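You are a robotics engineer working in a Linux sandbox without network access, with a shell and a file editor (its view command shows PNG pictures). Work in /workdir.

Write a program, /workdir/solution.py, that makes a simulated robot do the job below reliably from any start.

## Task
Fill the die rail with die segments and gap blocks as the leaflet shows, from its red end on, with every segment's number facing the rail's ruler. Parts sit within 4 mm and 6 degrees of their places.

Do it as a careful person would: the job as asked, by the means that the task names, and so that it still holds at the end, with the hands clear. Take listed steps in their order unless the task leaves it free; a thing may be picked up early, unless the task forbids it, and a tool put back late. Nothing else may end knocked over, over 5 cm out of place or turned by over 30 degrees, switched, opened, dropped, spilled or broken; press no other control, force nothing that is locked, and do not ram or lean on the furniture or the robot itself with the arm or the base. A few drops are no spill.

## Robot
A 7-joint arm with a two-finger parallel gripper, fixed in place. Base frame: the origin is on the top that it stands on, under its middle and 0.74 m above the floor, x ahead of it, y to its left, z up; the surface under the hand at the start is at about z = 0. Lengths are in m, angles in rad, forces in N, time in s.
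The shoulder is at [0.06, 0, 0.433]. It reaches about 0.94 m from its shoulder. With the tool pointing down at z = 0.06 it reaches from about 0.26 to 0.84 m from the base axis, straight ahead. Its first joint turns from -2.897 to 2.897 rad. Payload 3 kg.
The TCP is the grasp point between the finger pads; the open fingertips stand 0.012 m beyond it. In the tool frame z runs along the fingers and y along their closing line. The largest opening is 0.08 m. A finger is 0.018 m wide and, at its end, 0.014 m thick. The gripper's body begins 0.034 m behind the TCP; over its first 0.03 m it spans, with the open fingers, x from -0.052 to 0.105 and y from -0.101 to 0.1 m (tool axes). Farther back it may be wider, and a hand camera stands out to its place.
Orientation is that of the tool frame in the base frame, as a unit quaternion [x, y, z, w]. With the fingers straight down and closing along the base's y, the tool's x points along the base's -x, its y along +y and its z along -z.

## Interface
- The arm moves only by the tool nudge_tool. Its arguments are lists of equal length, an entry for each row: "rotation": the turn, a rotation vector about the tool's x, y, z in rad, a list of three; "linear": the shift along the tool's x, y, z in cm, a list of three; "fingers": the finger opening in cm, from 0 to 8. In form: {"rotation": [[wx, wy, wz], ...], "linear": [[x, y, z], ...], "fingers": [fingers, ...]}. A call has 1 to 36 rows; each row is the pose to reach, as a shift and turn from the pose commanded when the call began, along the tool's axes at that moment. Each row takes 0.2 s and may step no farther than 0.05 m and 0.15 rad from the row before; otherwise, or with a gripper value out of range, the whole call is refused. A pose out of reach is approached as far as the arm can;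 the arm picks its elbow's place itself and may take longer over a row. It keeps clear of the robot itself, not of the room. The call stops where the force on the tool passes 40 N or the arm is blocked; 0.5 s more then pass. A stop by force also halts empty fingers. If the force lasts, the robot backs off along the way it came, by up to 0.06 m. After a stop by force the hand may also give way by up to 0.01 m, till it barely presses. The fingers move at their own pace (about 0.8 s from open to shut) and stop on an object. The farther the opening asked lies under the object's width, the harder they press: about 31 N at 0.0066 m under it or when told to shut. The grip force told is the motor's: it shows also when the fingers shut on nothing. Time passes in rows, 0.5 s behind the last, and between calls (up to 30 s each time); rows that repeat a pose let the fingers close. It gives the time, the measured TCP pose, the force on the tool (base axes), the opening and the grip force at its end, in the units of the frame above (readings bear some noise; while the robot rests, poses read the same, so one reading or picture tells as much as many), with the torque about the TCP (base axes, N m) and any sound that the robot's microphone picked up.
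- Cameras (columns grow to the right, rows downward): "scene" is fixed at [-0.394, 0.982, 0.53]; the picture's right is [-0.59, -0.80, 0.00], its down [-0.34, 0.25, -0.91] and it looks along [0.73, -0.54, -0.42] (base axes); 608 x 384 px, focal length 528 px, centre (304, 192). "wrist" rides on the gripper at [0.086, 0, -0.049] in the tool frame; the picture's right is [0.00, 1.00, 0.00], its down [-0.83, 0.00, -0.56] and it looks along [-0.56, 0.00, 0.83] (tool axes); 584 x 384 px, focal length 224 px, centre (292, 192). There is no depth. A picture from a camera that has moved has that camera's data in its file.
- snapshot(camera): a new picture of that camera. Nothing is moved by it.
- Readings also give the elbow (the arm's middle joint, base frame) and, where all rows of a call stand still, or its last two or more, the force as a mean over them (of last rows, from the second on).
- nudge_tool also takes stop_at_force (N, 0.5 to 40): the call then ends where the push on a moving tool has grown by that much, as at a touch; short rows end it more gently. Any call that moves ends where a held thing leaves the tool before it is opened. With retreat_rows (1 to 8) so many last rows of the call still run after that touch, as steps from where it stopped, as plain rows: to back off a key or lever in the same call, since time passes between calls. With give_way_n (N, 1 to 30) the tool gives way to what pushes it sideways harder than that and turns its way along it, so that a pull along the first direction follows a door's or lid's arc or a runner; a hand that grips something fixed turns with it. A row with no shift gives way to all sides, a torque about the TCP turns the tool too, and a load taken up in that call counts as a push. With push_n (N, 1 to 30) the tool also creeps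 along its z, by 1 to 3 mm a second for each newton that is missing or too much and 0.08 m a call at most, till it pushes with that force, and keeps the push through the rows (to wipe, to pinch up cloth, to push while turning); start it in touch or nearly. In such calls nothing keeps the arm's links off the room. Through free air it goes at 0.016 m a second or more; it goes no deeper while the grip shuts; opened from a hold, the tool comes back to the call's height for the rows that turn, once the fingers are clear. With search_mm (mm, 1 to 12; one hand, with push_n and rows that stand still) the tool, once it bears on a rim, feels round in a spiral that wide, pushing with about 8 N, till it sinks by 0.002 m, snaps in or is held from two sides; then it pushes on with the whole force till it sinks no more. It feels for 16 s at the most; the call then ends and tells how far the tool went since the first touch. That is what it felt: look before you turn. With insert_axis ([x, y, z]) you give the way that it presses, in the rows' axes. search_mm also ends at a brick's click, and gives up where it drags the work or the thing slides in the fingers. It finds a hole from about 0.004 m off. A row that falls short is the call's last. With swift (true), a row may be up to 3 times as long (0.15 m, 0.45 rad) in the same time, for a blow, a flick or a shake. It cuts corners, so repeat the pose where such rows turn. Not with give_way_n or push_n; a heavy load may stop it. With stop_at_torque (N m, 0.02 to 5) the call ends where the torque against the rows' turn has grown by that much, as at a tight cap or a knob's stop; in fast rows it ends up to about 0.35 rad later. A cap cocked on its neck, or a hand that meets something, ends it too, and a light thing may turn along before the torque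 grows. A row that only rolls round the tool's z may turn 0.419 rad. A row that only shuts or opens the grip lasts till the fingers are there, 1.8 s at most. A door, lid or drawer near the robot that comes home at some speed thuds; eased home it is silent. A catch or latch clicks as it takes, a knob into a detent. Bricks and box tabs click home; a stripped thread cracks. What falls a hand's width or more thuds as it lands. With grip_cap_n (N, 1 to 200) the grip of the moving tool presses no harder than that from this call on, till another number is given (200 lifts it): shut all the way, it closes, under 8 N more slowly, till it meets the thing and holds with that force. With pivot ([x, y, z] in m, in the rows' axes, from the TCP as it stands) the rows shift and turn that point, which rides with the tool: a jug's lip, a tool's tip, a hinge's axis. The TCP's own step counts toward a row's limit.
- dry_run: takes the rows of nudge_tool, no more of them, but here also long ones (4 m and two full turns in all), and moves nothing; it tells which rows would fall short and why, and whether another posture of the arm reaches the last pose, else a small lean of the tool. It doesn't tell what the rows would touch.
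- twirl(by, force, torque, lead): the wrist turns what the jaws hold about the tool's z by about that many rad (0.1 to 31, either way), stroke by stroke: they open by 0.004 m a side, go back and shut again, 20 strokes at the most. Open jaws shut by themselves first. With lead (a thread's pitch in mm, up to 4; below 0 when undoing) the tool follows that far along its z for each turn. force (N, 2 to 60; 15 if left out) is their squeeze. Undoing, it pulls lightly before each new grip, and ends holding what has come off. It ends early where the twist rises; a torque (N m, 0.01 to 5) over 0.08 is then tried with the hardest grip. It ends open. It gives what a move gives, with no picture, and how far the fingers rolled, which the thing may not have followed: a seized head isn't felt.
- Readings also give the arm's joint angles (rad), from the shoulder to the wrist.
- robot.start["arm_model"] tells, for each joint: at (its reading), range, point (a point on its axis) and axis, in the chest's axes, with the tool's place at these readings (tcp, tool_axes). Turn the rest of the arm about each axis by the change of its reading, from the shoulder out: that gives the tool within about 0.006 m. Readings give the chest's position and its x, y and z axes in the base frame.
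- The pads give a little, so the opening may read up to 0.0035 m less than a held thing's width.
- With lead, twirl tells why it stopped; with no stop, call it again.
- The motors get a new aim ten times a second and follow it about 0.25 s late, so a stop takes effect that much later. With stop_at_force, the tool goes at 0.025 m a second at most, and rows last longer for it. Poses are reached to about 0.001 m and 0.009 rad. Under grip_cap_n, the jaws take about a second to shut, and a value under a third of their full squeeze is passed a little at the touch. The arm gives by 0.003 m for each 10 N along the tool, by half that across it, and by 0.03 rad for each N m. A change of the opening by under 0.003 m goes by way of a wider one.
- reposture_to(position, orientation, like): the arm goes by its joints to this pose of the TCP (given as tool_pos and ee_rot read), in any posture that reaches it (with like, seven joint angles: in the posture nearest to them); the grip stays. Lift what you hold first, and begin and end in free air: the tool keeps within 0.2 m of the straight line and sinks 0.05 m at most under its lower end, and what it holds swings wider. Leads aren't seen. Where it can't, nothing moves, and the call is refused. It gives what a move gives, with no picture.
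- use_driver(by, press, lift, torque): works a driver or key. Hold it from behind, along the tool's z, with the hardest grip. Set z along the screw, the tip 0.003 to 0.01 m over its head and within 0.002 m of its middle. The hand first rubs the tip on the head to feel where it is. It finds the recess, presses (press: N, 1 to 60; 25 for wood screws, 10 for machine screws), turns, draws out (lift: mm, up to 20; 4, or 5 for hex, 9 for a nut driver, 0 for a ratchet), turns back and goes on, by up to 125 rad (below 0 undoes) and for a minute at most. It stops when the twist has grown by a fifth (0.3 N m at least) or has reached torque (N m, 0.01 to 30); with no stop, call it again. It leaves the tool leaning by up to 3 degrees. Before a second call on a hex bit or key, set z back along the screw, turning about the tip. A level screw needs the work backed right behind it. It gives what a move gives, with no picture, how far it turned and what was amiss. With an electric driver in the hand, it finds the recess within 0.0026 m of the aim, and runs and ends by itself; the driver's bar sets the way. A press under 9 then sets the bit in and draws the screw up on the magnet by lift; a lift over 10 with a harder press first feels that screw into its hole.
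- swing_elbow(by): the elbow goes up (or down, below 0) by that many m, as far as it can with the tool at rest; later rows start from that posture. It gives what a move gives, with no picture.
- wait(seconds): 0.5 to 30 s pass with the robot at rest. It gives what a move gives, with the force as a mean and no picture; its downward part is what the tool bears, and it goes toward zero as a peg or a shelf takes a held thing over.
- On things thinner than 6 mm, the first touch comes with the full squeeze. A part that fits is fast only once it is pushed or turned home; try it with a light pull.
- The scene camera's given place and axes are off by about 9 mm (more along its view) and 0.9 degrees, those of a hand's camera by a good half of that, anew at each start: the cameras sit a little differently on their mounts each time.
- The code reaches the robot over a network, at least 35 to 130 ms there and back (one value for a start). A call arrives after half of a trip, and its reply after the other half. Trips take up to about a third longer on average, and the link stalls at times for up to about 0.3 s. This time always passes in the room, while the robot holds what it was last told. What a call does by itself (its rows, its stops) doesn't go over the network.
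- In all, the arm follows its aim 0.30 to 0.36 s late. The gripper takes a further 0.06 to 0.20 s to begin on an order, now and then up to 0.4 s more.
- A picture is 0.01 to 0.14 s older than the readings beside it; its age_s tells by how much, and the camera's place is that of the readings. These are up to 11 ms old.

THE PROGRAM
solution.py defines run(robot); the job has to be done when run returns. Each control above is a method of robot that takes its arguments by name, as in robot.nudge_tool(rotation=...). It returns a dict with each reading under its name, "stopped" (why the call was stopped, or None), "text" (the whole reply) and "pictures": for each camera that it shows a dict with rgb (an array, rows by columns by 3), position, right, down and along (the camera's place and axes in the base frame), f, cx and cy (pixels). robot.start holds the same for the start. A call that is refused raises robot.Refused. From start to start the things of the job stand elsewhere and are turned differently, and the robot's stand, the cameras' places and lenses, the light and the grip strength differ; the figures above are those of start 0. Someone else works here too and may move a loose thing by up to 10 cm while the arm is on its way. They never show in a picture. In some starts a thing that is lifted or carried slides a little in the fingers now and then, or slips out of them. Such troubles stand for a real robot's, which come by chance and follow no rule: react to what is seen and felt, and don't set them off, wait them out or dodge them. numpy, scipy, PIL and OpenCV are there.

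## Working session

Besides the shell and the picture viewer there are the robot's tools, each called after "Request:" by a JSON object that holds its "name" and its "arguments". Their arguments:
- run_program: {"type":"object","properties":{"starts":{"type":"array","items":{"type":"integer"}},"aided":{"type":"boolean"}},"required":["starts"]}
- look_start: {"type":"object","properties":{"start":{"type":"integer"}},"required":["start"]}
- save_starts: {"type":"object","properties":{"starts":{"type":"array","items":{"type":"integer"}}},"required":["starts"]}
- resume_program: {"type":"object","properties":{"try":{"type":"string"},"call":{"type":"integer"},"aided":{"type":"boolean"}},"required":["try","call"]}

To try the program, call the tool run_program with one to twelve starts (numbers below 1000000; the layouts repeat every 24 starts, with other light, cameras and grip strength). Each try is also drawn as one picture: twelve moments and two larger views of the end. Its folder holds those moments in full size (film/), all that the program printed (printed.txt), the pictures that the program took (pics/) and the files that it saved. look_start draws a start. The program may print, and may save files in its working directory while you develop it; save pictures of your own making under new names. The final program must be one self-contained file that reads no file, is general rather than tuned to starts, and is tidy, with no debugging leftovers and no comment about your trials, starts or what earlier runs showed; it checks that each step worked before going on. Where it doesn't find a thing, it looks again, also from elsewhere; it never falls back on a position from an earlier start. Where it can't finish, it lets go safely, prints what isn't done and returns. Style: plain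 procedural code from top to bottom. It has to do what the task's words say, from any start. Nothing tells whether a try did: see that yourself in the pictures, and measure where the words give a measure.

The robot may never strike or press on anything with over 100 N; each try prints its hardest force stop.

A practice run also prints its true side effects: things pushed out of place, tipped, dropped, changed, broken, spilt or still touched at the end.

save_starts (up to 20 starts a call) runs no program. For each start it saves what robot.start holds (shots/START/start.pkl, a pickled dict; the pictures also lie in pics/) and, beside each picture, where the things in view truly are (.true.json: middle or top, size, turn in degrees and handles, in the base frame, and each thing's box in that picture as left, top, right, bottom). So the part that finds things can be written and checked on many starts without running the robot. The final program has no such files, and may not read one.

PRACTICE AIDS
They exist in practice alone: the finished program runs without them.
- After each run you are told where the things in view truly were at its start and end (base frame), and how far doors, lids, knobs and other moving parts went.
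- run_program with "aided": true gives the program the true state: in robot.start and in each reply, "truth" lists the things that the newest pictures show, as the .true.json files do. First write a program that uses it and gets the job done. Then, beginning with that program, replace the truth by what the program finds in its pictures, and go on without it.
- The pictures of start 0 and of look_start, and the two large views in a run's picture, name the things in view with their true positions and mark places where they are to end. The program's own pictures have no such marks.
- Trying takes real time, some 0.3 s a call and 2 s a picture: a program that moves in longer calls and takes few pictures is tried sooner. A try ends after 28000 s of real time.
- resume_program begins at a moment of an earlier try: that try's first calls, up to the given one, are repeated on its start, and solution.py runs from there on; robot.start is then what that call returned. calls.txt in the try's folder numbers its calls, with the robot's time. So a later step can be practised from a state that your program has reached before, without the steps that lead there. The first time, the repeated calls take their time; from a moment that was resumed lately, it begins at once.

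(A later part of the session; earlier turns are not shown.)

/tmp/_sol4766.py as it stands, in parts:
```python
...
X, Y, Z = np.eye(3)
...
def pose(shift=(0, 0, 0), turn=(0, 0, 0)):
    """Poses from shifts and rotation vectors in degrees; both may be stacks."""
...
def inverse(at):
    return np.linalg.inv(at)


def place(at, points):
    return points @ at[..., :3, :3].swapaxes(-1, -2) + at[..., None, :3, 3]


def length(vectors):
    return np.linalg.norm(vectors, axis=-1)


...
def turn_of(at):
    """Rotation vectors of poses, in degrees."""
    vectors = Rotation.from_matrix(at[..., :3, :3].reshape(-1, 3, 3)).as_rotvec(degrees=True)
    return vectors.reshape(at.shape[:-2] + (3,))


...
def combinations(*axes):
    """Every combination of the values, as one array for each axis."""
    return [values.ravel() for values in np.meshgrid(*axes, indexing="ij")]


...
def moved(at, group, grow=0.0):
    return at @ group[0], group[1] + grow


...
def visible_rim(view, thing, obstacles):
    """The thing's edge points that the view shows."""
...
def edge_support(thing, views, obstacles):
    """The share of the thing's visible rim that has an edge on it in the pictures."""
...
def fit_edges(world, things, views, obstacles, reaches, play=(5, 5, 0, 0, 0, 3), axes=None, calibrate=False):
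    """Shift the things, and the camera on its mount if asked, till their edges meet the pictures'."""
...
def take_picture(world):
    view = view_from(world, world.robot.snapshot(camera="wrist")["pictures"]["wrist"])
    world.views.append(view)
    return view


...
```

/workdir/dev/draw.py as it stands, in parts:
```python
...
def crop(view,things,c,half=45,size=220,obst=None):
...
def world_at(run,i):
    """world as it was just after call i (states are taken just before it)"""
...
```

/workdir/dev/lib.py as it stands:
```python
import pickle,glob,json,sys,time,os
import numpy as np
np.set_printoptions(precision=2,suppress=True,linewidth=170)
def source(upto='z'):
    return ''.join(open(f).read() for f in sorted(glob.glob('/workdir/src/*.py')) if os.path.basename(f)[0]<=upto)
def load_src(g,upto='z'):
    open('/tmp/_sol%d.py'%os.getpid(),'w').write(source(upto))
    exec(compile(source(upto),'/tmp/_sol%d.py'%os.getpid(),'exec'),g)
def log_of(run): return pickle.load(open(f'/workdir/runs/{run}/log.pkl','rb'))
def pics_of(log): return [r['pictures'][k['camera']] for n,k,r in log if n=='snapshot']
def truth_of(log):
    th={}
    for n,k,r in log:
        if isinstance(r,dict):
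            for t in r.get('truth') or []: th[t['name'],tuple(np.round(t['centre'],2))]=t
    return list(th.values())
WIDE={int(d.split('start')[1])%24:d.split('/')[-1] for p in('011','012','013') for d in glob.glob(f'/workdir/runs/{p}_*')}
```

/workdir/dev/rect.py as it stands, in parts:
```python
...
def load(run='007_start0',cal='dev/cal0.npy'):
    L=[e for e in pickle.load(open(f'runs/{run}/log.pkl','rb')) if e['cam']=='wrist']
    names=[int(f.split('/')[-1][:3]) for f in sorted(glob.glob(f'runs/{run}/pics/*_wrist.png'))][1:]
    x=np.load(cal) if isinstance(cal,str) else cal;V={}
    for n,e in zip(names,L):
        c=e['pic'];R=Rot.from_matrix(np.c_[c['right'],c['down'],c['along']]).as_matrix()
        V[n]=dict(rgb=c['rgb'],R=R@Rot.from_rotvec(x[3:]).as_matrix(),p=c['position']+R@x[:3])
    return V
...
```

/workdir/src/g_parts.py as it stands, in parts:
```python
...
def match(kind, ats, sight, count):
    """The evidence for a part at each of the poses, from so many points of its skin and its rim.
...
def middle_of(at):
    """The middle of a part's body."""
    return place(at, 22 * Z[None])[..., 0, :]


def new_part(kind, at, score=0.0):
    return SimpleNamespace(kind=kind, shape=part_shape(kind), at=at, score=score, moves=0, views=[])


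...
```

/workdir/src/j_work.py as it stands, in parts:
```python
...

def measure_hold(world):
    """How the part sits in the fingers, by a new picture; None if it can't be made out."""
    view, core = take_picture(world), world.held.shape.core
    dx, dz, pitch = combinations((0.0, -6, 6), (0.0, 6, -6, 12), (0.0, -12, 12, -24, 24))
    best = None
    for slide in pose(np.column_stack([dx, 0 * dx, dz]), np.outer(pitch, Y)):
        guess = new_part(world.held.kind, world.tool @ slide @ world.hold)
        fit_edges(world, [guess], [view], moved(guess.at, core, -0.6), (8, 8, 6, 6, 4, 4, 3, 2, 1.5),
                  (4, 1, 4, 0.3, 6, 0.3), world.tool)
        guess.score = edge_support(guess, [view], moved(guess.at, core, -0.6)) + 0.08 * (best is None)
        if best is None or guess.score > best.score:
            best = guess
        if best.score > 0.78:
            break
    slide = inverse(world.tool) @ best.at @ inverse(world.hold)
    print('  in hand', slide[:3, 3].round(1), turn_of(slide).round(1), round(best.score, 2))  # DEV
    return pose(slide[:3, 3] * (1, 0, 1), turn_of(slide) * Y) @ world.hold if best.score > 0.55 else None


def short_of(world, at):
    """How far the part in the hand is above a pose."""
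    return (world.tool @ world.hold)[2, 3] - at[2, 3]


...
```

```bash
cd /workdir && cat > dev/show.sh <<'EOF'
#!/bin/bash
# compact log: drops routine lines
sed -n '/^stock/,$p' runs/$1/out.txt | grep -v 'gripped\|lifted\|short.*force on\|at grip\|set down\|slid ' | python -c "
import sys,re
L=[l.rstrip() for l in sys.stdin]
o=[]
for i,l in enumerate(L):
    m=re.match(r\"  confirm (\d) \[\('(\w+)', (\S+), (\S+)\), \('(\w+)', (\S+), (\S+)\)\] (rival)? shift (\S+)\",l)
    if m and m[2]==m[5] and (not m[8] or m[2]=='gap') and float(m[4])>.65 and float(m[9])<3 and float(m[3])+10*float(m[4])>float(m[6])+10*float(m[7])-1.2: continue
    m=re.match(r'  in hand \[(.*?)\] \[(.*?)\] (\S+)',l)
    if m and max(abs(float(x)) for x in (m[1]+' '+m[2]).split())<2 and float(m[3])>.7: continue
    if re.match(r'  lowered \S+ 0 \[ *\S+ +\S+ +-?[012]\.',l): continue
    o.append(re.sub(r' +',' ',l.replace(\"'\",'')))
print('\n'.join(o))"
EOF
chmod +x dev/show.sh; dev/show.sh 018_start124
```

```text
stock 31 [red, black, gap, purple, white, gap, blue, green, orange, pink, teal]
0 red Y tilt 0 [ 0. 0. 37.] op 46.0 rail 0 cost 0.9 call 87
 CHAOS drop red [ 36. 1. 101.] call 98
spot 2.0 [152. 90. 0.]
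 guess 2 [(orange, -2.0, 0.24, ), (orange, -2.0, 0.16, )] [142. 108. 20.] -1.0
spot 1.5 [ 44. -12. 0.]
 guess 2 [(red, 7.2, 0.68, L), (red, 5.6, 0.58, L)] [35. 5. 52.] 1.0
0 red Y tilt 14 [-0. 0. 29.] op 46.0 rail 0 cost 0.7 call 113
 confirm 1 [(red, 1.5, 0.52), (red, 1.7, 0.51)] rival shift 3.2
 confirm 3 [(red, 4.7, 0.6), (red, 4.7, 0.6)] shift 0.5
 pick failed 46.0
spot 2.1 [44. -6. 0.]
 guess 2 [(red, 5.3, 0.9, L), (red, 3.3, 0.64, L)] [35. 6. 50.] 1.0
0 red Y tilt 26 [-3. 0. 31.] op 60.0 rail 0 cost 1.0 call 131
 CHAOS drop red [ 6. 24. 111.] call 138
spot 2.8 [56. 54. 0.]
 guess 2 [(red, 11.4, 0.75, L), (red, 7.7, 0.68, L)] [67. 64. 27.] 0.0
0 red Z tilt 1 [-2. -3. 21.] op 56.0 mat 0 cost 9.5 call 147
 confirm 1 [(red, 9.8, 0.63), (red, 9.8, 0.63)] shift 0.9
 in hand [-1.5 -0.4 0.7] [-0.2 2.1 -0.4] 0.73
 abandon 41.6
spot 2.8 [ -34. -192. 0.]
 guess 2 [(red, 11.3, 0.69, ), (red, 11.4, 0.68, L)] [ -39. -182. 16.] 0.0
 guess 3 [(red, 13.2, 0.71, ), (red, 11.4, 0.52, )] [ -39. -182. 16.] 0.0
0 red X tilt 30 [-0. -8. 32.] op 64.0 mat 0 cost 5.1 call 168
spot 2.5 [-154. -216. 0.]
 guess 2 [(orange, -3.4, 0.0, ), (orange, -3.6, 0.0, )] [-150. -236. 20.] -1.0
 in hand [-2.6 -0.4 0.4] [0. 2.7 0.1] 0.88
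0 red Y tilt 0 [ 0. -0. 29.] op 46.0 rail 0 cost 0.3 call 190
1 white X tilt 0 [ 0. 7. 28.] op 27.0 mat 0 cost 3.3 call 207
spot 2.4 [290. -66. 0.]
 guess 2 [(green, -0.1, 0.01, ), (orange, -0.3, 0.0, )] [292. -93. 22.] 1.0
 CHAOS drop white [ -41. -185. 101.] call 218
spot 2.7 [ -4. -186. 0.]
 guess 2 [(white, 7.8, 0.8, ), (white, 6.8, 0.73, )] [ -1. -186. 10.] 0.0
1 white Y tilt 0 [-6. 0. 24.] op 46.0 mat 0 cost 8.7 call 230
 short 0.3 the held thing left the tool; the commanded pose is now the measured one call 236
 abandon 0.0
spot 2.7 [ -4. -192. 0.]
 guess 2 [(white, 7.4, 0.79, ), (teal, 6.9, 0.8, )] [ -5. -189. 10.] 0.0
1 white Y tilt 30 [-10. 0. 30.] op 46.0 mat 0 cost 5.6 call 243
spot 2.5 [ -16. -210. 0.]
 guess 2 [(white, -0.3, 0.18, L), (white, -0.3, 0.17, L)] [ 2. -213. 62.] 0.9
 CHAOS drop white [ -39. -154. 102.] call 264
spot 2.8 [ -40. -162. 0.]
 guess 2 [(white, 5.0, 0.84, ), (white, 4.5, 0.7, )] [ -39. -154. 22.] 1.0
1 white Y tilt 0 [ 3. 0. 29.] op 46.0 rail 0 cost 0.4 call 274
 CHAOS drop white [ -28. -125. 101.] call 281
spot 2.8 [ -28. -132. 0.]
 guess 2 [(white, 5.2, 0.86, ), (white, 4.5, 0.7, )] [ -28. -125. 22.] 1.0
1 white Y tilt 0 [ 3. 0. 29.] op 46.0 rail 0 cost 0.5 call 290
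 CHAOS drop white [ 62. -8. 100.] call 299
spot 2.7 [146. 66. 0.]
 guess 2 [(white, 7.3, 0.78, ), (white, 5.5, 0.73, L)] [153. 71. 16.] 0.0
spot 1.1 [-58. 108. 0.]
 guess 2 [(white, 0.4, 0.52, L), (pink, -0.2, 0.42, )] [-71. 96. 41.] -0.2
1 white Z tilt 0 [-0. 2. 21.] op 56.0 mat 0 cost 8.7 call 315
 in hand [ 0.7 -0. -1.6] [-0.5 -2.2 -1.4] 0.81
1 white X tilt 30 [ 0. 6. 32.] op 34.0 mat 0 cost 7.5 call 329
spot 2.4 [-64. 0. 0.]
 guess 2 [(white, -1.1, 0.28, L), (orange, -1.8, 0.19, )] [-38. 7. 34.] 0.9
 CHAOS drop white [ -50. -106. 102.] call 346
spot 2.8 [ -52. -108. 0.]
 guess 2 [(white, 5.8, 0.77, ), (white, 5.0, 0.63, )] [ -50. -106. 22.] 1.0
1 white Y tilt 0 [ 3. 0. 29.] op 46.0 rail 0 cost 0.4 call 356
2 gap Y tilt 0 [ 3. -0. 29.] op 46.0 rail 0 cost 1.0 call 370
3 blue X tilt 30 [ 0. 12. 32.] op 54.0 mat 0 cost 7.2 call 387
spot 2.5 [542. 180. 0.]
 guess 2 [(teal, -1.4, 0.18, ), (blue, -0.9, 0.26, L)] [515. 171. 22.] 1.0
 short 0.5 stopped in row 10: the held thing left the tool; the commanded pose is now the measured on call 397
 pick failed 0.0
spot 2.8 [470. 186. 0.]
 guess 2 [(blue, 11.9, 0.69, L), (blue, 10.9, 0.62, )] [481. 185. 19.] -0.1
 guess 3 [(blue, 11.4, 0.78, ), (black, 9.3, 0.69, )] [482. 186. 16.] 0.0
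spot 1.3 [470. 174. 0.]
 guess 2 [(blue, 0.5, 0.38, L), (orange, -1.1, 0.28, )] [475. 174. 55.] 0.9
3 blue X tilt 50 [ 0. 8. 37.] op 54.0 mat 0 cost 5.8 call 408
 confirm 1 [(blue, 11.3, 0.58), (blue, 11.9, 0.62)] shift 1.0
 in hand [ 1.8 -0.2 -2.9] [ 0.3 -11.2 -0.4] 0.7
 confirm 1 [(blue, 10.3, 0.74), (blue, 11.3, 0.76)] shift 4.5
 confirm 3 [(blue, 9.0, 0.79), (blue, 10.6, 0.78)] shift 4.7
spot 2.8 [ -52. -126. 0.]
 guess 3 [(blue, 10.4, 0.78, ), (black, 8.0, 0.71, )] [ -46. -115. 22.] 1.0
spot 1.0 [ 56. -42. 0.]
 guess 2 [(blue, -0.4, 0.36, L), (blue, -0.4, 0.28, L)] [ 38. -50. 71.] -0.5
3 blue Y tilt 0 [-0. 0. 29.] op 46.0 rail 0 cost 0.3 call 435
4 orange X tilt 10 [-0. -0. 23.] op 29.0 mat 0 cost 2.9 call 450
4 orange Y tilt 0 [ 7. 0. 29.] op 46.0 rail 0 cost 1.5 call 468
 throat [ 4.3 -0.8 7.3] [ 0.1 -0.1 -0.4]
5 green Y tilt 20 [ 0. 0. 29.] op 46.0 mat 0 cost 3.9 call 483
5 green Y tilt 0 [ 0. -0. 29.] op 46.0 rail 0 cost 0.4 call 499
6 gap X tilt 30 [ 0. 18. 28.] op 32.0 mat 0 cost 9.4 call 514
6 gap Y tilt 10 [-3. 0. 25.] op 46.0 rail 4 cost 2.1 call 533
7 purple Y tilt 10 [-0. 0. 35.] op 46.0 rail 5 cost 2.7 call 551
8 black Y tilt 0 [ 0. 0. 25.] op 46.0 mat 0 cost 2.7 call 568
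 abandon 0.0
spot 2.8 [ 14. -180. 0.]
 guess 2 [(black, 7.3, 0.66, ), (black, 6.1, 0.59, )] [ 16. -187. 18.] 0.0
8 black Y tilt 0 [-0. 0. 24.] op 46.0 mat 0 cost 8.2 call 585
8 black Y tilt 30 [-8. 0. 30.] op 46.0 mat 0 cost 7.5 call 599
 short 5.8 the held thing left the tool; the commanded pose is now the measured one call 607
 abandon 0.0
spot 2.7 [ 2. -222. 0.]
 guess 2 [(black, 9.9, 0.66, ), (green, 8.2, 0.61, )] [ 7. -233. 16.] 0.0
8 black X tilt 0 [ 0. 2. 22.] op 49.0 mat 0 cost 7.1 call 617
8 black X tilt 30 [ 0. 6. 32.] op 49.0 mat 0 cost 7.7 call 630
 short 0.7 the held thing left the tool; the commanded pose is now the measured one call 637
 abandon 0.0
spot 2.8 [ 14. -72. 0.]
 guess 2 [(black, 8.5, 0.8, ), (black, 7.4, 0.71, )] [ 16. -63. 18.] 0.0
8 black Y tilt 30 [ 8. 0. 30.] op 46.0 mat 0 cost 5.0 call 645
 confirm 1 [(black, 6.6, 0.61), (black, 6.6, 0.61)] shift 0.6
8 black Y tilt 10 [ 0. 0. 33.] op 46.0 rail 6 cost 3.4 call 662
 confirm 1 [(black, 0.2, 0.38), (black, 1.0, 0.46)] shift 0.5
 confirm 3 [(black, 1.7, 0.55), (black, 2.9, 0.56)] rival shift 0.1
spot 1.2 [242. 18. 0.]
 guess 3 [(black, 4.0, 0.87, L), (black, 3.3, 0.71, L)] [248. 3. 49.] 1.0
8 black Y tilt 15 [-3. 0. 35.] op 46.0 mat 0 cost 3.7 call 685
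8 black Y tilt 10 [ 0. -0. 33.] op 46.0 rail 6 cost 3.3 call 702
inspect
The rail is filled: red, white, gap, blue, orange, green, gap, purple, black
```

View /workdir/runs/018_start124/film.png

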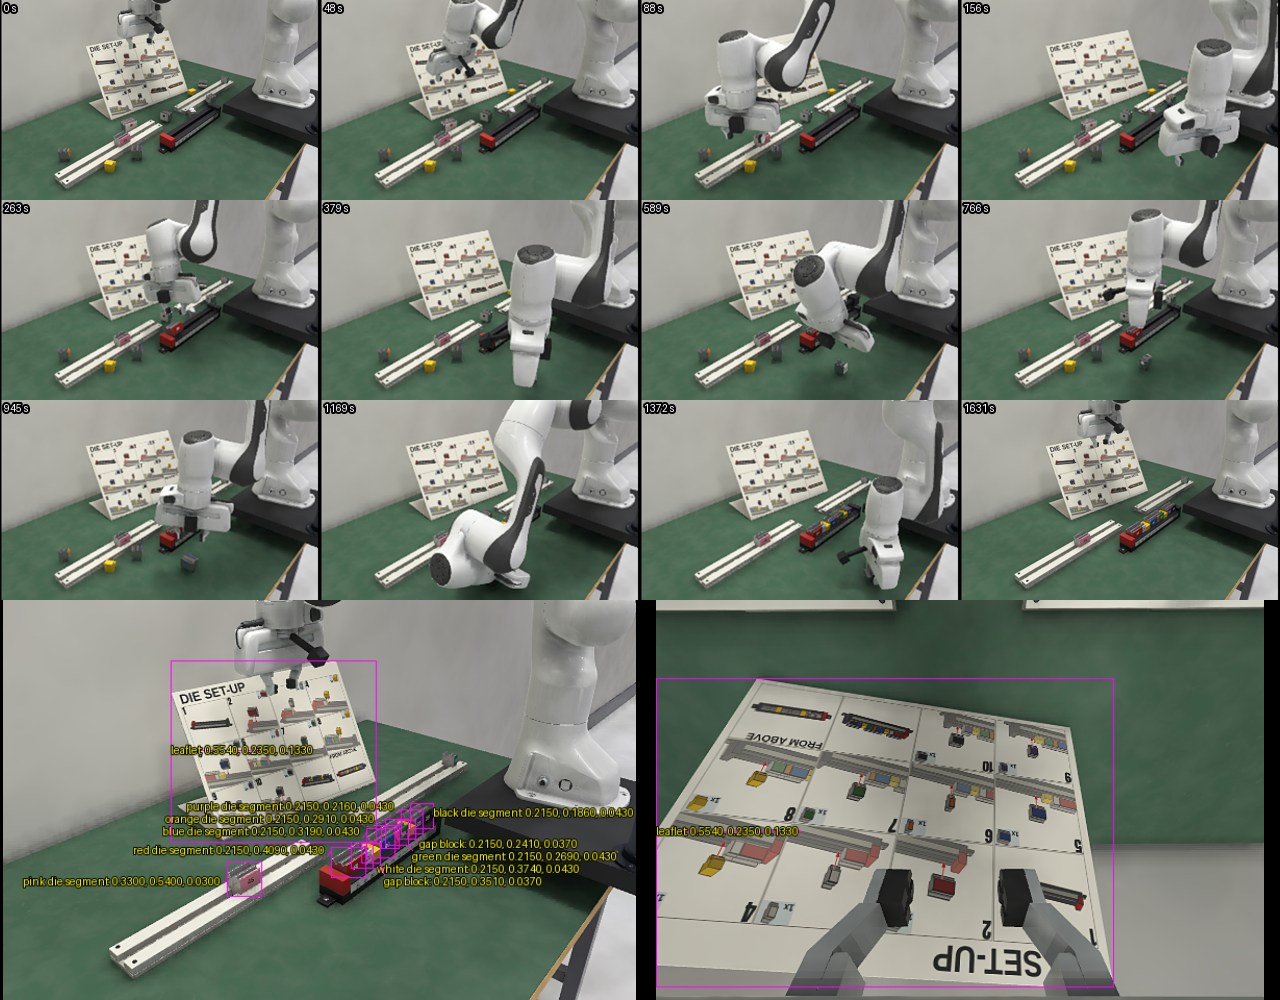

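```bash
cd /workdir && for r in 106 137 126; do echo == $r; dev/show.sh 018_start$r | grep -v '^spot' | grep -v 'guess . \[([a-z]*, -' | sed 's/ cost.*//; s/ tilt / t/; s/\[[-0-9. ]*\] op [0-9.]*//' | cut -c1-110 | awk '/^[0-9] /{printf "%s | ",$0;next}{print}' ; done
```

```text
== 106
stock 27 [red, blue, purple, gap, white, gap, black, green, pink, orange, teal]
0 red Y t0  rail 0 |  CHAOS drop red [ -4. 4. 100.] call 78
 guess 2 [(red, 6.6, 0.73, ), (red, 4.1, 0.69, )] [45. 0. 60.] 0.0
0 red Y t40  rail 0 |  confirm 1 [(red, 3.0, 0.68), (blue, 3.1, 0.81)] rival shift 1.2
 pick failed 41.4
 guess 2 [(red, 6.5, 0.78, ), (red, 3.9, 0.66, )] [46. -2. 60.] 0.0
0 red Y t40  rail 0 |  CHAOS drop red [ 45. -30. 126.] call 121
 guess 2 [(red, 9.7, 0.48, ), (red, 9.7, 0.56, L)] [ 100. -160. 19.] 0.7
 guess 3 [(red, 11.7, 0.64, ), (red, 10.3, 0.51, )] [ 99. -159. 16.] 0.0
0 red X t10  mat 0 |  CHAOS drop red [-100. -156. 97.] call 148
 guess 2 [(red, 11.7, 0.68, ), (red, 11.3, 0.68, L)] [-100. -156. 16.] 0.0
0 red X t30  mat 0 |  CHAOS drop red [ -90. -185. 102.] call 169
 guess 2 [(red, 11.9, 0.87, ), (pink, 9.7, 0.79, )] [ -91. -185. 22.] 1.0
0 red Y t0  rail 0 |  CHAOS drop red [ 12. 15. 100.] call 189
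 guess 2 [(red, 11.7, 0.67, ), (red, 11.4, 0.7, L)] [59. 58. 16.] 0.0
0 red Z t10  mat 0 |  CHAOS drop red [80. 43. 96.] call 206
 guess 2 [(red, 9.9, 0.92, L), (blue, 7.4, 0.6, )] [ 82. 124. 30.] 0.5
0 red Z t29  mat 0 |  CHAOS drop red [-109. -165. 97.] call 228
 guess 2 [(red, 15.1, 0.76, ), (red, 13.7, 0.63, )] [-118. -151. 16.] 0.0
0 red X t30  mat 0 | 0 red Y t0  rail 0 | 1 white X t30  mat 0 | 1 white Y t0  rail 0 | 2 gap Y t20  rail 7 |  in hand [-0.7 -0.3 -2.6] [-0.2 -5.2 0.1] 0.88
 in hand [-0.3 -0.4 2. ] [-0.2 5.1 0.4] 0.93
 in hand [ 0.7 -0.2 -1.9] [-0.3 -5. 0.1] 0.86
 in hand [-0.7 -0.5 1.6] [-0.2 4.9 0.3] 0.93
 abandon 31.8
 guess 2 [(gap, 6.7, 0.89, ), (gap, 5.4, 0.57, )] [ -20. -161. 22.] 1.0
2 gap Y t0  rail 0 | 3 blue Y t0  rail 0 | 4 orange Z t10  mat 0 |  confirm 1 [(orange, 1.2, 0.7), (orange, 1.1, 0.76)] rival shift 4.3
 confirm 3 [(orange, 1.8, 0.73), (orange, 2.3, 0.74)] shift 4.7
 guess 3 [(orange, 2.2, 0.74, ), (orange, 1.9, 0.71, )] [14. 35. 16.] 0.0
 guess 4 [(orange, 2.3, 0.76, ), (orange, 1.9, 0.71, )] [14. 35. 16.] 0.0
 guess 5 [(orange, 2.3, 0.77, ), (orange, 1.9, 0.74, )] [14. 35. 16.] 0.0
4 orange Z t10  mat 0 | 4 orange X t30  mat 0 | 4 orange Y t20  rail 0 |  throat [4.4 0. 6.9] [ 0.5 0.2 -1.2]
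5 green X t0  mat 0 | 5 green Y t10  rail 5 | 6 gap X t0  mat 0 | 6 gap Y t0  rail 6 | 7 purple X t0  mat 0 | 7 purple Y t10  rail 6 |  confirm 1 [(purple, -0.7, 0.4), (teal, 0.6, 0.48)] rival shift 0.7
 confirm 3 [(purple, 0.0, 0.52), (purple, 0.8, 0.57)] rival shift 1.1
 guess 3 [(purple, 0.7, 0.55, ), (purple, 1.0, 0.63, L)] [217. 3. 45.] 1.0
 guess 3 [(purple, 2.7, 0.92, L), (purple, 1.9, 0.77, L)] [218. 4. 49.] 1.0
7 purple Y t15  mat 0 | 7 purple Y t10  rail 6 |  confirm 1 [(purple, -1.0, 0.41), (teal, 0.6, 0.5)] rival shift 1.1
 confirm 3 [(purple, -0.0, 0.52), (purple, 0.8, 0.49)] shift 0.5
 guess 3 [(purple, 2.0, 0.9, L), (purple, 0.9, 0.55, )] [218. 4. 49.] 1.0
7 purple Y t14  mat 0 | 7 purple Y t10  rail 6 | 8 black Y t0  mat 0 | 8 black Y t10  rail 6 | inspect
The rail is filled: red, white, gap, blue, orange, green, gap, purple, black
== 137
stock 29 [red, black, gap, gap, blue, green, white, purple, orange, pink, teal]
0 red Z t0  mat 0 |  CHAOS drop red [ 17. -118. 97.] call 104
 guess 2 [(red, 15.7, 0.69, ), (pink, 14.3, 0.63, )] [ 16. -115. 16.] 0.0
0 red X t30  mat 0 |  CHAOS drop red [ 13. -141. 96.] call 124
 guess 2 [(red, 15.5, 0.81, ), (pink, 13.6, 0.71, )] [ 13. -141. 16.] 0.0
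0 red X t30  mat 0 |  pick failed 0.1
 guess 2 [(red, 14.6, 0.77, ), (red, 14.0, 0.54, )] [ 95. -148. 16.] 0.0
0 red X t30  mat 0 |  CHAOS drop red [ 34. -194. 103.] call 167
 guess 2 [(red, 12.4, 0.78, ), (red, 9.6, 0.67, )] [ 34. -194. 22.] 1.0
0 red Y t0  rail 0 |  short 10.9 the held thing left the tool; the commanded pose is now the measured one call 184
 guess 2 [(red, 7.5, 0.68, ), (red, 6.0, 0.65, )] [ 89. -159. 25.] 0.0
0 red Y t0  mat 0 |  CHAOS drop red [ 0. -173. 105.] call 202
 guess 2 [(red, 7.8, 0.79, ), (red, 6.1, 0.72, )] [ 0. -173. 25.] 0.0
0 red Y t30  mat 0 |  CHAOS drop red [ 38. -164. 102.] call 220
 guess 2 [(red, 11.4, 0.81, ), (red, 9.7, 0.76, )] [ 39. -164. 22.] 1.0
0 red Y t0  rail 0 |  CHAOS drop red [ 38. 10. 100.] call 238
 guess 2 [(red, 4.4, 0.58, L), (red, 3.1, 0.53, L)] [38. 4. 53.] 1.0
0 red Y t16  rail 0 |  confirm 1 [(red, 1.4, 0.66), (green, 2.8, 0.75)] rival shift 5.1
 confirm 3 [(red, 5.3, 0.64), (red, 6.8, 0.85)] shift 0.4
 guess 3 [(red, 7.3, 0.84, ), (red, 5.4, 0.7, )] [37. 10. 57.] 1.0
0 red Y t0  rail 0 | 1 white Y t0  rail 0 | 2 gap Y t0  rail 0 | 3 blue Y t0  rail 0 | 4 orange Y t0  rail 0 | 5 green Y t40  rail 6 |  in hand [-0. 0.9 0. ] [0.3 2.2 0.2] 0.93
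6 gap X t20  mat 0 | 6 gap X t0  mat 0 | 6 gap X t30  mat 0 |  in hand [-2.3 0.5 0.1] [-0.2 5.1 0.3] 0.81
6 gap Y t0  rail 0 |  in hand [ 1.6 0.3 -2.3] [ 0.1 -1.2 -0.3] 0.8
 in hand [-2.3 0.5 1.7] [ 0.7 1.8 -0.2] 0.88
7 purple Y t0  rail 0 | 8 black X t10  mat 0 |  guess 2 [(green, 0.4, 0.0, ), (green, 0.1, 0.0, )] [344. -79. 22.] 1.0
8 black Y t20  rail 0 |  short 25.6 stopped in row 8: the held thing left the tool; the commanded pose is now the measured one call 47
 pick failed 0.0
 guess 2 [(black, 7.8, 0.78, ), (black, 6.6, 0.7, )] [ 10. -183. 22.] 1.0
8 black Y t10  rail 0 | inspect
The rail is filled: red, white, gap, blue, orange, green, gap, purple, black
== 126
stock 25 [red, gap, gap, blue, green, black, purple, orange, white, pink]
0 red Y t0  rail 0 |  pick failed 0.0
 guess 2 [(red, 14.0, 0.62, ), (red, 14.2, 0.52, L)] [169. 129. 16.] 0.0
0 red X t30  mat 0 |  CHAOS drop red [ 78. -103. 103.] call 111
 guess 2 [(red, 12.7, 0.77, ), (red, 9.6, 0.67, )] [ 81. -101. 22.] 1.0
0 red Y t0  rail 0 |  short 0.3 the held thing left the tool; the commanded pose is now the measured one call 127
 guess 2 [(red, 11.8, 0.77, ), (pink, 9.7, 0.72, )] [ 54. -63. 22.] 1.0
0 red Y t0  rail 0 |  CHAOS drop red [ 23. -10. 100.] call 146
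 guess 2 [(red, 6.8, 0.61, L), (red, 4.5, 0.51, L)] [44. 26. 52.] -0.2
0 red X t1  mat 0 |  confirm 1 [(red, 4.9, 0.54), (red, 7.2, 0.61)] rival shift 1.9
 confirm 3 [(red, 5.1, 0.48), (red, 6.2, 0.49)] rival shift 1.2
 guess 3 [(red, 9.2, 0.76, L), (red, 5.5, 0.48, )] [45. 17. 53.] 0.3
0 red X t10  mat 0 |  CHAOS drop red [ 61. -136. 113.] call 178
 guess 2 [(red, 12.4, 0.85, ), (pink, 10.2, 0.76, )] [ 62. -136. 22.] 1.0
0 red Y t0  rail 0 |  CHAOS drop red [ 32. -30. 99.] call 197
 guess 2 [(red, 11.5, 0.74, ), (red, 10.3, 0.73, )] [ 32. -106. 20.] -1.0
 guess 3 [(red, 11.2, 0.66, ), (red, 9.9, 0.66, )] [ 32. -106. 20.] -1.0
0 red Y t30  mat 0 |  in hand [-2.1 0.4 -0.5] [ 0.1 -0.4 -0.4] 0.85
0 red Y t0  mat 0 |  CHAOS drop red [ 60. -183. 106.] call 243
 guess 2 [(red, 9.8, 0.69, ), (red, 6.9, 0.61, )] [ 62. -183. 25.] 0.0
0 red Y t40  rail 0 |  throat [ 3.8 -0.2 9.7] [ 0.5 -0.2 -3. ]
 confirm: no view
1 white Y t0  rail 0 | 2 gap X t0  mat 0 | 2 gap Y t0  rail 0 |  CHAOS drop gap [ 77. -17. 100.] call 318
 guess 2 [(gap, 6.9, 0.9, ), (gap, 4.2, 0.5, )] [162. 19. 51.] 0.0
2 gap X t10  mat 0 | 2 gap Y t0  rail 0 | 3 blue Y t10  rail 0 |  confirm 1 [(blue, 9.0, 0.65), (blue, 9.0, 0.65)] shift 0.2
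4 gap X t0  mat 0 |  in hand [-2.2 0.1 0.5] [ 0.3 1.2 -0.4] 0.85
4 orange Y t0  rail 0 | 5 green X t30  mat 0 | 5 green Y t0  rail 0 | 6 gap X t30  mat 0 |  in hand [-4.8 -0.2 1.7] [-0.3 -1.1 0.3] 0.79
6 gap Y t0  rail 0 | 7 purple Y t0  rail 0 | 8 black Y t0  rail 0 | inspect
The rail is filled: red, white, gap, blue, orange, green, gap, purple, black
```

```bash
cd /workdir && grep -n -A12 '^2 gap Y tilt 20' runs/018_start106/out.txt | cut -c1-120 | head -14; cat > /tmp/t.py <<'EOF'
import sys;sys.path.insert(0,'dev')
from lib import *
load_src(globals());exec(open('dev/draw.py').read())
run='018_start106';log=log_of(run);S=pickle.load(open(f'runs/{run}/states.pkl','rb'))
I=[i for i in S if log[i][0]=='snapshot' and S[i]['held']=='gap'][:4];print(I)
ims=[]
for i in I[:3]:
    w=world_at(run,i);v=w.views[-1];p=new_part('gap',w.tool@w.hold);c=middle_of(w.tool@S[I[0]]['hold'])
    ims.append(crop(v,[p],c,half=32,size=400,obst=moved(p.at,p.shape.core,-.6)))
cv2.imwrite('dev/a.png',np.hstack(ims)[...,::-1])
EOF
python /tmp/t.py
```

```text
162:2 gap Y tilt 20 [ 3.  0. 23.] op 46.0 rail 7 cost 2.3 call 311
163-  confirm 1 [('gap', 6.6, 0.92), ('gap', 6.7, 0.92)]  shift 1.4
164-  at grip [-0.  -0.  -0.4] [ 0.1 -0.1 -0. ] [ 0.   0.  -0.4]
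165-  gripped 31.8 32.0 [-0.12  0.14  0.18]
166-  lifted 31.8 [ 0.3 -0.8 -0.8]
167-  in hand [-0.7 -0.3 -2.6] [-0.2 -5.2  0.1] 0.88
168-  in hand [-0.3 -0.4  2. ] [-0.2  5.1  0.4] 0.93
169-  in hand [ 0.7 -0.2 -1.9] [-0.3 -5.   0.1] 0.86
170-  in hand [-0.7 -0.5  1.6] [-0.2  4.9  0.3] 0.93
171-  abandon 31.8
172-    short 13.9 stopped in row 32: the force on the tool changed by as much as was asked; the commanded po call 330
173-spot 2.8 [ -22. -168.    0.]
174-  guess 2 [('gap', 6.7, 0.89, ''), ('gap', 5.4, 0.57, '')] [ -20. -161.   22.] 1.0
[322, 324, 326, 328]
```

View /workdir/dev/a.png

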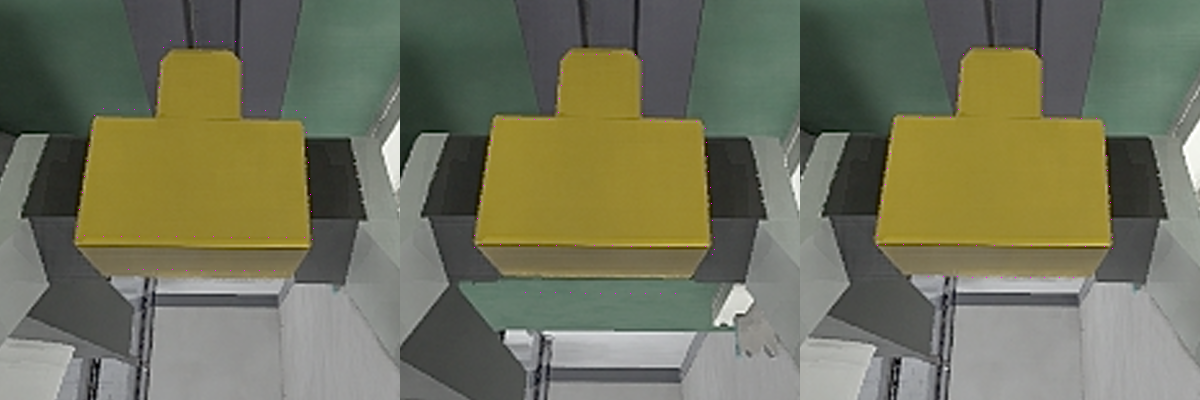

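```bash
cd /workdir && python - <<'EOF'
def sub(f, a, b, n=1):
    s = open(f).read()
    assert s.count(a) == n, (f, a, s.count(a))
    open(f, 'w').write(s.replace(a, b))
f='/workdir/src/j_work.py'
s=open(f).read()
a=s.index('def measure_hold');b=s.index('def short_of')
s=s[:a]+'''def measure_hold(world):
    """How the part sits in the fingers, by a new picture; None if it can't be made out."""
    view, core = take_picture(world), world.held.shape.core
    dx, dz, pitch = combinations((0.0, -6, 6), (0.0, 6, -6, 12), (0.0, -12, 12, -24, 24))
    slides, near, far = pose(np.column_stack([dx, 0 * dx, dz]), np.outer(pitch, Y)), (3, 3, 2, 1.5), (8, 8, 6, 6, 4)
    guesses = []
    for slide, passes in [(slides[0], [near])] + [(slide, [far, near]) for slide in slides]:
        guess = new_part(world.held.kind, world.tool @ slide @ world.hold)
        for reaches in passes:
            fit_edges(world, [guess], [view], moved(guess.at, core, -0.6), reaches, (4, 1, 4, 0.3, 6, 0.3), world.tool)
        guess.score = edge_support(guess, [view], moved(guess.at, core, -0.6)) + 0.05 * (not guesses)
        guesses.append(guess)
        if guess.score > 0.88:
            break
    best = max(guesses, key=lambda guess: guess.score)
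    slide = inverse(world.tool) @ best.at @ inverse(world.hold)
    print('  in hand', slide[:3, 3].round(1), turn_of(slide).round(1), round(best.score, 2))  # DEV
    return pose(slide[:3, 3] * (1, 0, 1), turn_of(slide) * Y) @ world.hold if best.score > 0.55 else None


'''+s[b:]
open(f,'w').write(s)
EOF
cat > dev/t_h4.py <<'EOF'
import sys;sys.path.insert(0,'dev')
from lib import *
load_src(globals());exec(open('dev/draw.py').read())
import io,contextlib
rng=np.random.default_rng(0)
def mh(w):
    b=io.StringIO()
    with contextlib.redirect_stdout(b): h=measure_hold(w)
    return h,float(b.getvalue().split()[-1])
for run in sys.argv[1:]:
    log=log_of(run);S=pickle.load(open(f'runs/{run}/states.pkl','rb'));D=[];E=[];t=time.time()
    for i in S:
        if log[i][0]=='snapshot' and S[i]['held']:
            w=world_at(run,i);take_picture=lambda w:w.views[-1];C=w.held.shape.corners
            d=lambda a,b:99 if a is None or b is None else length(place(a,C)-place(b,C)).max()
            h0=w.hold;h,s=mh(w);D.append(d(h,h0));es=[]
            for k in range(2):
                w.hold=pose(rng.normal(0,3,3)*(1,0,1),rng.normal(0,6)*Y)@(h0 if h is None else h);h2,s2=mh(w);es.append(d(h2,h));E.append(es[-1])
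                if es[-1]>2.5: print('   ',i,w.held.kind,'XYZ'[np.abs(h0[1,:3]).argmax()],'score',s,s2,'disagree %.1f'%es[-1],'start off %.1f'%d(w.hold,h))
            if D[-1]>2.5: print(' ',i,w.held.kind,'XYZ'[np.abs(h0[1,:3]).argmax()],'slid %.1f'%D[-1],s)
    print(run,len(D),'median drift %.1f'%np.median(D),'median err %.1f'%np.median(E),'%.0f s'%(time.time()-t))
EOF
export OMP_NUM_THREADS=1 OPENBLAS_NUM_THREADS=1; (python dev/t_h4.py 018_start106 018_start124 017_start99 > /tmp/o1 2>&1 & python dev/t_h4.py 018_start137 018_start126 017_start114 >/tmp/o2 2>&1; wait); cat /tmp/o1 /tmp/o2
```

```text
  324 gap Y slid 3.2 0.9
  328 gap Y slid 2.9 0.9
  476 gap X slid 3.2 0.86
018_start106 25 median drift 1.1 median err 0.1 101 s
  182 red X slid 3.1 0.8
  420 blue X slid 7.2 0.69
    624 black X score 0.84 0.79 disagree 2.7 start off 5.5
  624 black X slid 2.9 0.84
  656 black Y slid 4.5 0.93
018_start124 24 median drift 1.1 median err 0.1 91 s
  145 gap Y slid 2.6 0.89
    147 gap Y score 0.89 0.88 disagree 7.0 start off 3.7
  309 black X slid 7.3 0.7
    337 black X score 0.88 0.93 disagree 2.6 start off 12.5
017_start99 12 median drift 1.0 median err 0.1 24 s
  404 gap X slid 2.7 0.78
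    406 gap X score 0.78 0.75 disagree 5.6 start off 7.0
  424 gap Y slid 3.2 0.81
    464 black X score 0.81 0.67 disagree 3.9 start off 4.0
    464 black X score 0.81 0.66 disagree 3.9 start off 8.2
018_start137 16 median drift 0.9 median err 0.2 66 s
    226 red Y score 0.79 0.78 disagree 4.3 start off 4.2
    226 red Y score 0.79 0.79 disagree 4.6 start off 5.4
  226 red Y slid 4.2 0.79
  302 gap X slid 20.1 0.83
    341 gap X score 0.94 0.88 disagree 5.3 start off 2.7
    341 gap X score 0.94 0.86 disagree 5.3 start off 7.7
  392 gap X slid 2.5 0.82
    462 gap X score 0.76 0.71 disagree 5.5 start off 7.9
  462 gap X slid 5.4 0.76
    464 gap X score 0.76 0.71 disagree 5.7 start off 14.8
018_start126 17 median drift 1.2 median err 0.1 67 s
  240 purple X slid 3.5 0.91
    242 purple X score 0.94 0.88 disagree 6.3 start off 6.8
017_start114 12 median drift 1.4 median err 0.2 34 s
```

```bash
cd /workdir && cat > dev/t_h5.py <<'EOF'
import sys;sys.path.insert(0,'dev')
from lib import *
load_src(globals());exec(open('dev/draw.py').read())
R=[]
for run in sys.argv[2:]:
    log=log_of(run);S=pickle.load(open(f'runs/{run}/states.pkl','rb'))
    for i in S:
        if log[i][0]=='snapshot' and S[i]['held']:
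            w=world_at(run,i);v=w.views[-1];k=w.held.kind;sh=w.held.shape
            T=[t for t in w.truth or [] if t['name'].split()[0]==k and length(np.array(t['centre'])*1000-w.tool[:3,3])<45]
            if not T: continue
            t=T[0];c=np.array(t['centre'])*1000
            err=lambda at:(length((inverse(w.tool)[:3,:3]@(place(at,sh.top/2*Z[None])[0]-c))[[0,2]]),abs(np.degrees(np.arccos(np.clip(at[2,2],-1,1)))-t['tilt']))
            dx,dz,pitch=combinations((0.0,-6,6),(0.0,6,-6,12),(0.0,-12,12,-24,24));slides,near,far=pose(np.column_stack([dx,0*dx,dz]),np.outer(pitch,Y)),(3,3,2,1.5),(8,8,6,6,4);G=[]
            for slide,passes in [(slides[0],[near])]+[(s,[far,near]) for s in slides]:
                g=new_part(k,w.tool@slide@w.hold)
                for r in passes: fit_edges(w,[g],[v],moved(g.at,sh.core,-.6),r,(4,1,4,.3,6,.3),w.tool)
                ob=moved(g.at,sh.core,-.6);n=len(visible_rim(v,g,ob))
                G.append((edge_support(g,[v],ob),length(place(g.at,sh.corners)-place(w.tool@w.hold,sh.corners)).max(),*err(g.at),n))
            R.append((run,i,k,'XYZ'[np.abs(w.hold[1,:3]).argmax()],err(w.tool@w.hold),np.array(G)))
pickle.dump(R,open(sys.argv[1],'wb'))
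EOF
export OMP_NUM_THREADS=1 OPENBLAS_NUM_THREADS=1; (python dev/t_h5.py /tmp/h1.pkl 018_start106 018_start124 017_start99 017_start103 > /tmp/o1 2>&1 & python dev/t_h5.py /tmp/h2.pkl 018_start137 018_start126 017_start114 017_start102 >/tmp/o2 2>&1; wait); cat /tmp/o1 /tmp/o2; cat > /tmp/t.py <<'EOF'
import pickle,numpy as np
np.set_printoptions(precision=2,suppress=True,legacy='1.25')
R=pickle.load(open('/tmp/h1.pkl','rb'))+pickle.load(open('/tmp/h2.pkl','rb'));print(len(R))
for run,i,k,ax,e,G in R:
    b=G[G[:,0].argmax()]
    if e[0]>2 or e[1]>3 or b[1]>2.5: print(run[9:],i,k,ax,'nominal err',np.round(e,1),'first',G[0].round(2),'best',b.round(2))
EOF
python /tmp/t.py
```

```text
124
106 324 gap Y nominal err [2.1 4.9] first [ 0.85  3.28  0.94  0.23 66.  ] best [ 0.85  3.28  0.94  0.23 66.  ]
106 328 gap Y nominal err [1.8 4.9] first [ 0.85  2.96  1.34  0.05 66.  ] best [ 0.85  2.96  1.34  0.05 66.  ]
106 476 gap X nominal err [0.2 0.3] first [ 0.76  2.24  1.95  1.42 64.  ] best [ 0.86  3.34  2.12  3.99 66.  ]
124 156 red Z nominal err [0.5 0.2] first [  0.68   2.6    1.36   0.74 199.  ] best [  0.68   2.6    1.36   0.74 199.  ]
124 182 red X nominal err [0.8 0.3] first [  0.42   1.89   1.01   0.51 179.  ] best [  0.8    3.22   1.52   2.13 170.  ]
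124 184 red X nominal err [2.3 1.8] first [  0.81   0.75   2.02   1.64 172.  ] best [  0.81   0.85   2.04   1.24 172.  ]
124 323 white Z nominal err [1.2 0.1] first [  0.67   1.78   1.46   0.13 123.  ] best [  0.75   2.58   1.63   0.44 121.  ]
124 420 blue X nominal err [0.5 0.2] first [  0.6    0.46   0.56   0.23 124.  ] best [  0.69   7.41   3.27  11.19 139.  ]
124 422 blue X nominal err [ 3.2 10.9] first [  0.71   0.51   3.34  10.51 139.  ] best [  0.71   0.51   3.34  10.51 139.  ]
124 527 gap X nominal err [2.4 3.8] first [ 0.82  1.    2.22  3.56 36.  ] best [ 0.82  1.    2.22  3.56 36.  ]
124 624 black X nominal err [0.6 0.1] first [  0.78   1.16   0.94   0.61 131.  ] best [  0.84   2.99   3.25   0.9  120.  ]
99 145 gap Y nominal err [1.7 2.9] first [ 0.84  2.6   0.61  0.14 48.  ] best [ 0.84  2.6   0.61  0.14 48.  ]
99 309 black X nominal err [0.3 0.1] first [ 0.59  2.41  1.78  1.2  98.  ] best [ 0.7   7.43  4.77  5.66 81.  ]
103 145 white X nominal err [2.1 0.1] first [ 0.87  2.64  3.05  3.97 92.  ] best [ 0.87  2.64  3.05  3.97 92.  ]
103 147 white X nominal err [3.  3.9] first [ 0.87  0.21  3.    3.89 92.  ] best [ 0.87  0.21  3.    3.89 92.  ]
137 404 gap X nominal err [0.4 0.2] first [ 0.73  2.78  1.61  3.06 22.  ] best [ 0.74  2.71  2.13  2.4  23.  ]
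137 406 gap X nominal err [2.1 4.9] first [ 0.73  0.73  1.61  4.77 22.  ] best [ 0.75  5.92  2.17  5.1  24.  ]
137 424 gap Y nominal err [2.2 0.8] first [ 0.76  3.32  0.61  0.98 47.  ] best [ 0.8   3.18  0.56  0.87 47.  ]
126 226 red Y nominal err [1.2 0. ] first [ 0.65  3.75  3.09  2.38 70.  ] best [ 0.79  4.65  3.51  3.95 70.  ]
126 261 red Y nominal err [2.5 0.4] first [ 0.8   2.02  1.27  0.84 92.  ] best [ 0.81  2.03  1.09  0.58 95.  ]
126 302 gap X nominal err [0.6 0.3] first [ 0.74  0.94  1.36  0.3  66.  ] best [ 0.83 20.13  9.42 42.23 51.  ]
126 392 gap X nominal err [0.6 0.2] first [ 0.77  2.56  1.62  1.32 74.  ] best [ 0.77  2.56  1.62  1.32 74.  ]
126 462 gap X nominal err [4.4 4.8] first [ 0.71  5.37  1.09  4.28 20.  ] best [ 0.71  5.37  1.09  4.28 20.  ]
126 464 gap X nominal err [1.6 4.8] first [ 0.71  0.35  1.59  4.73 20.  ] best [ 0.72  6.04  1.08  6.27 21.  ]
114 240 purple X nominal err [0.3 0.1] first [  0.86   3.49   2.56   3.9  103.  ] best [  0.89   2.83   1.65   4.3  106.  ]
114 242 purple X nominal err [2.1 3.8] first [  0.89   1.46   1.14   3.36 106.  ] best [  0.89   1.53   1.17   3.22 106.  ]
```

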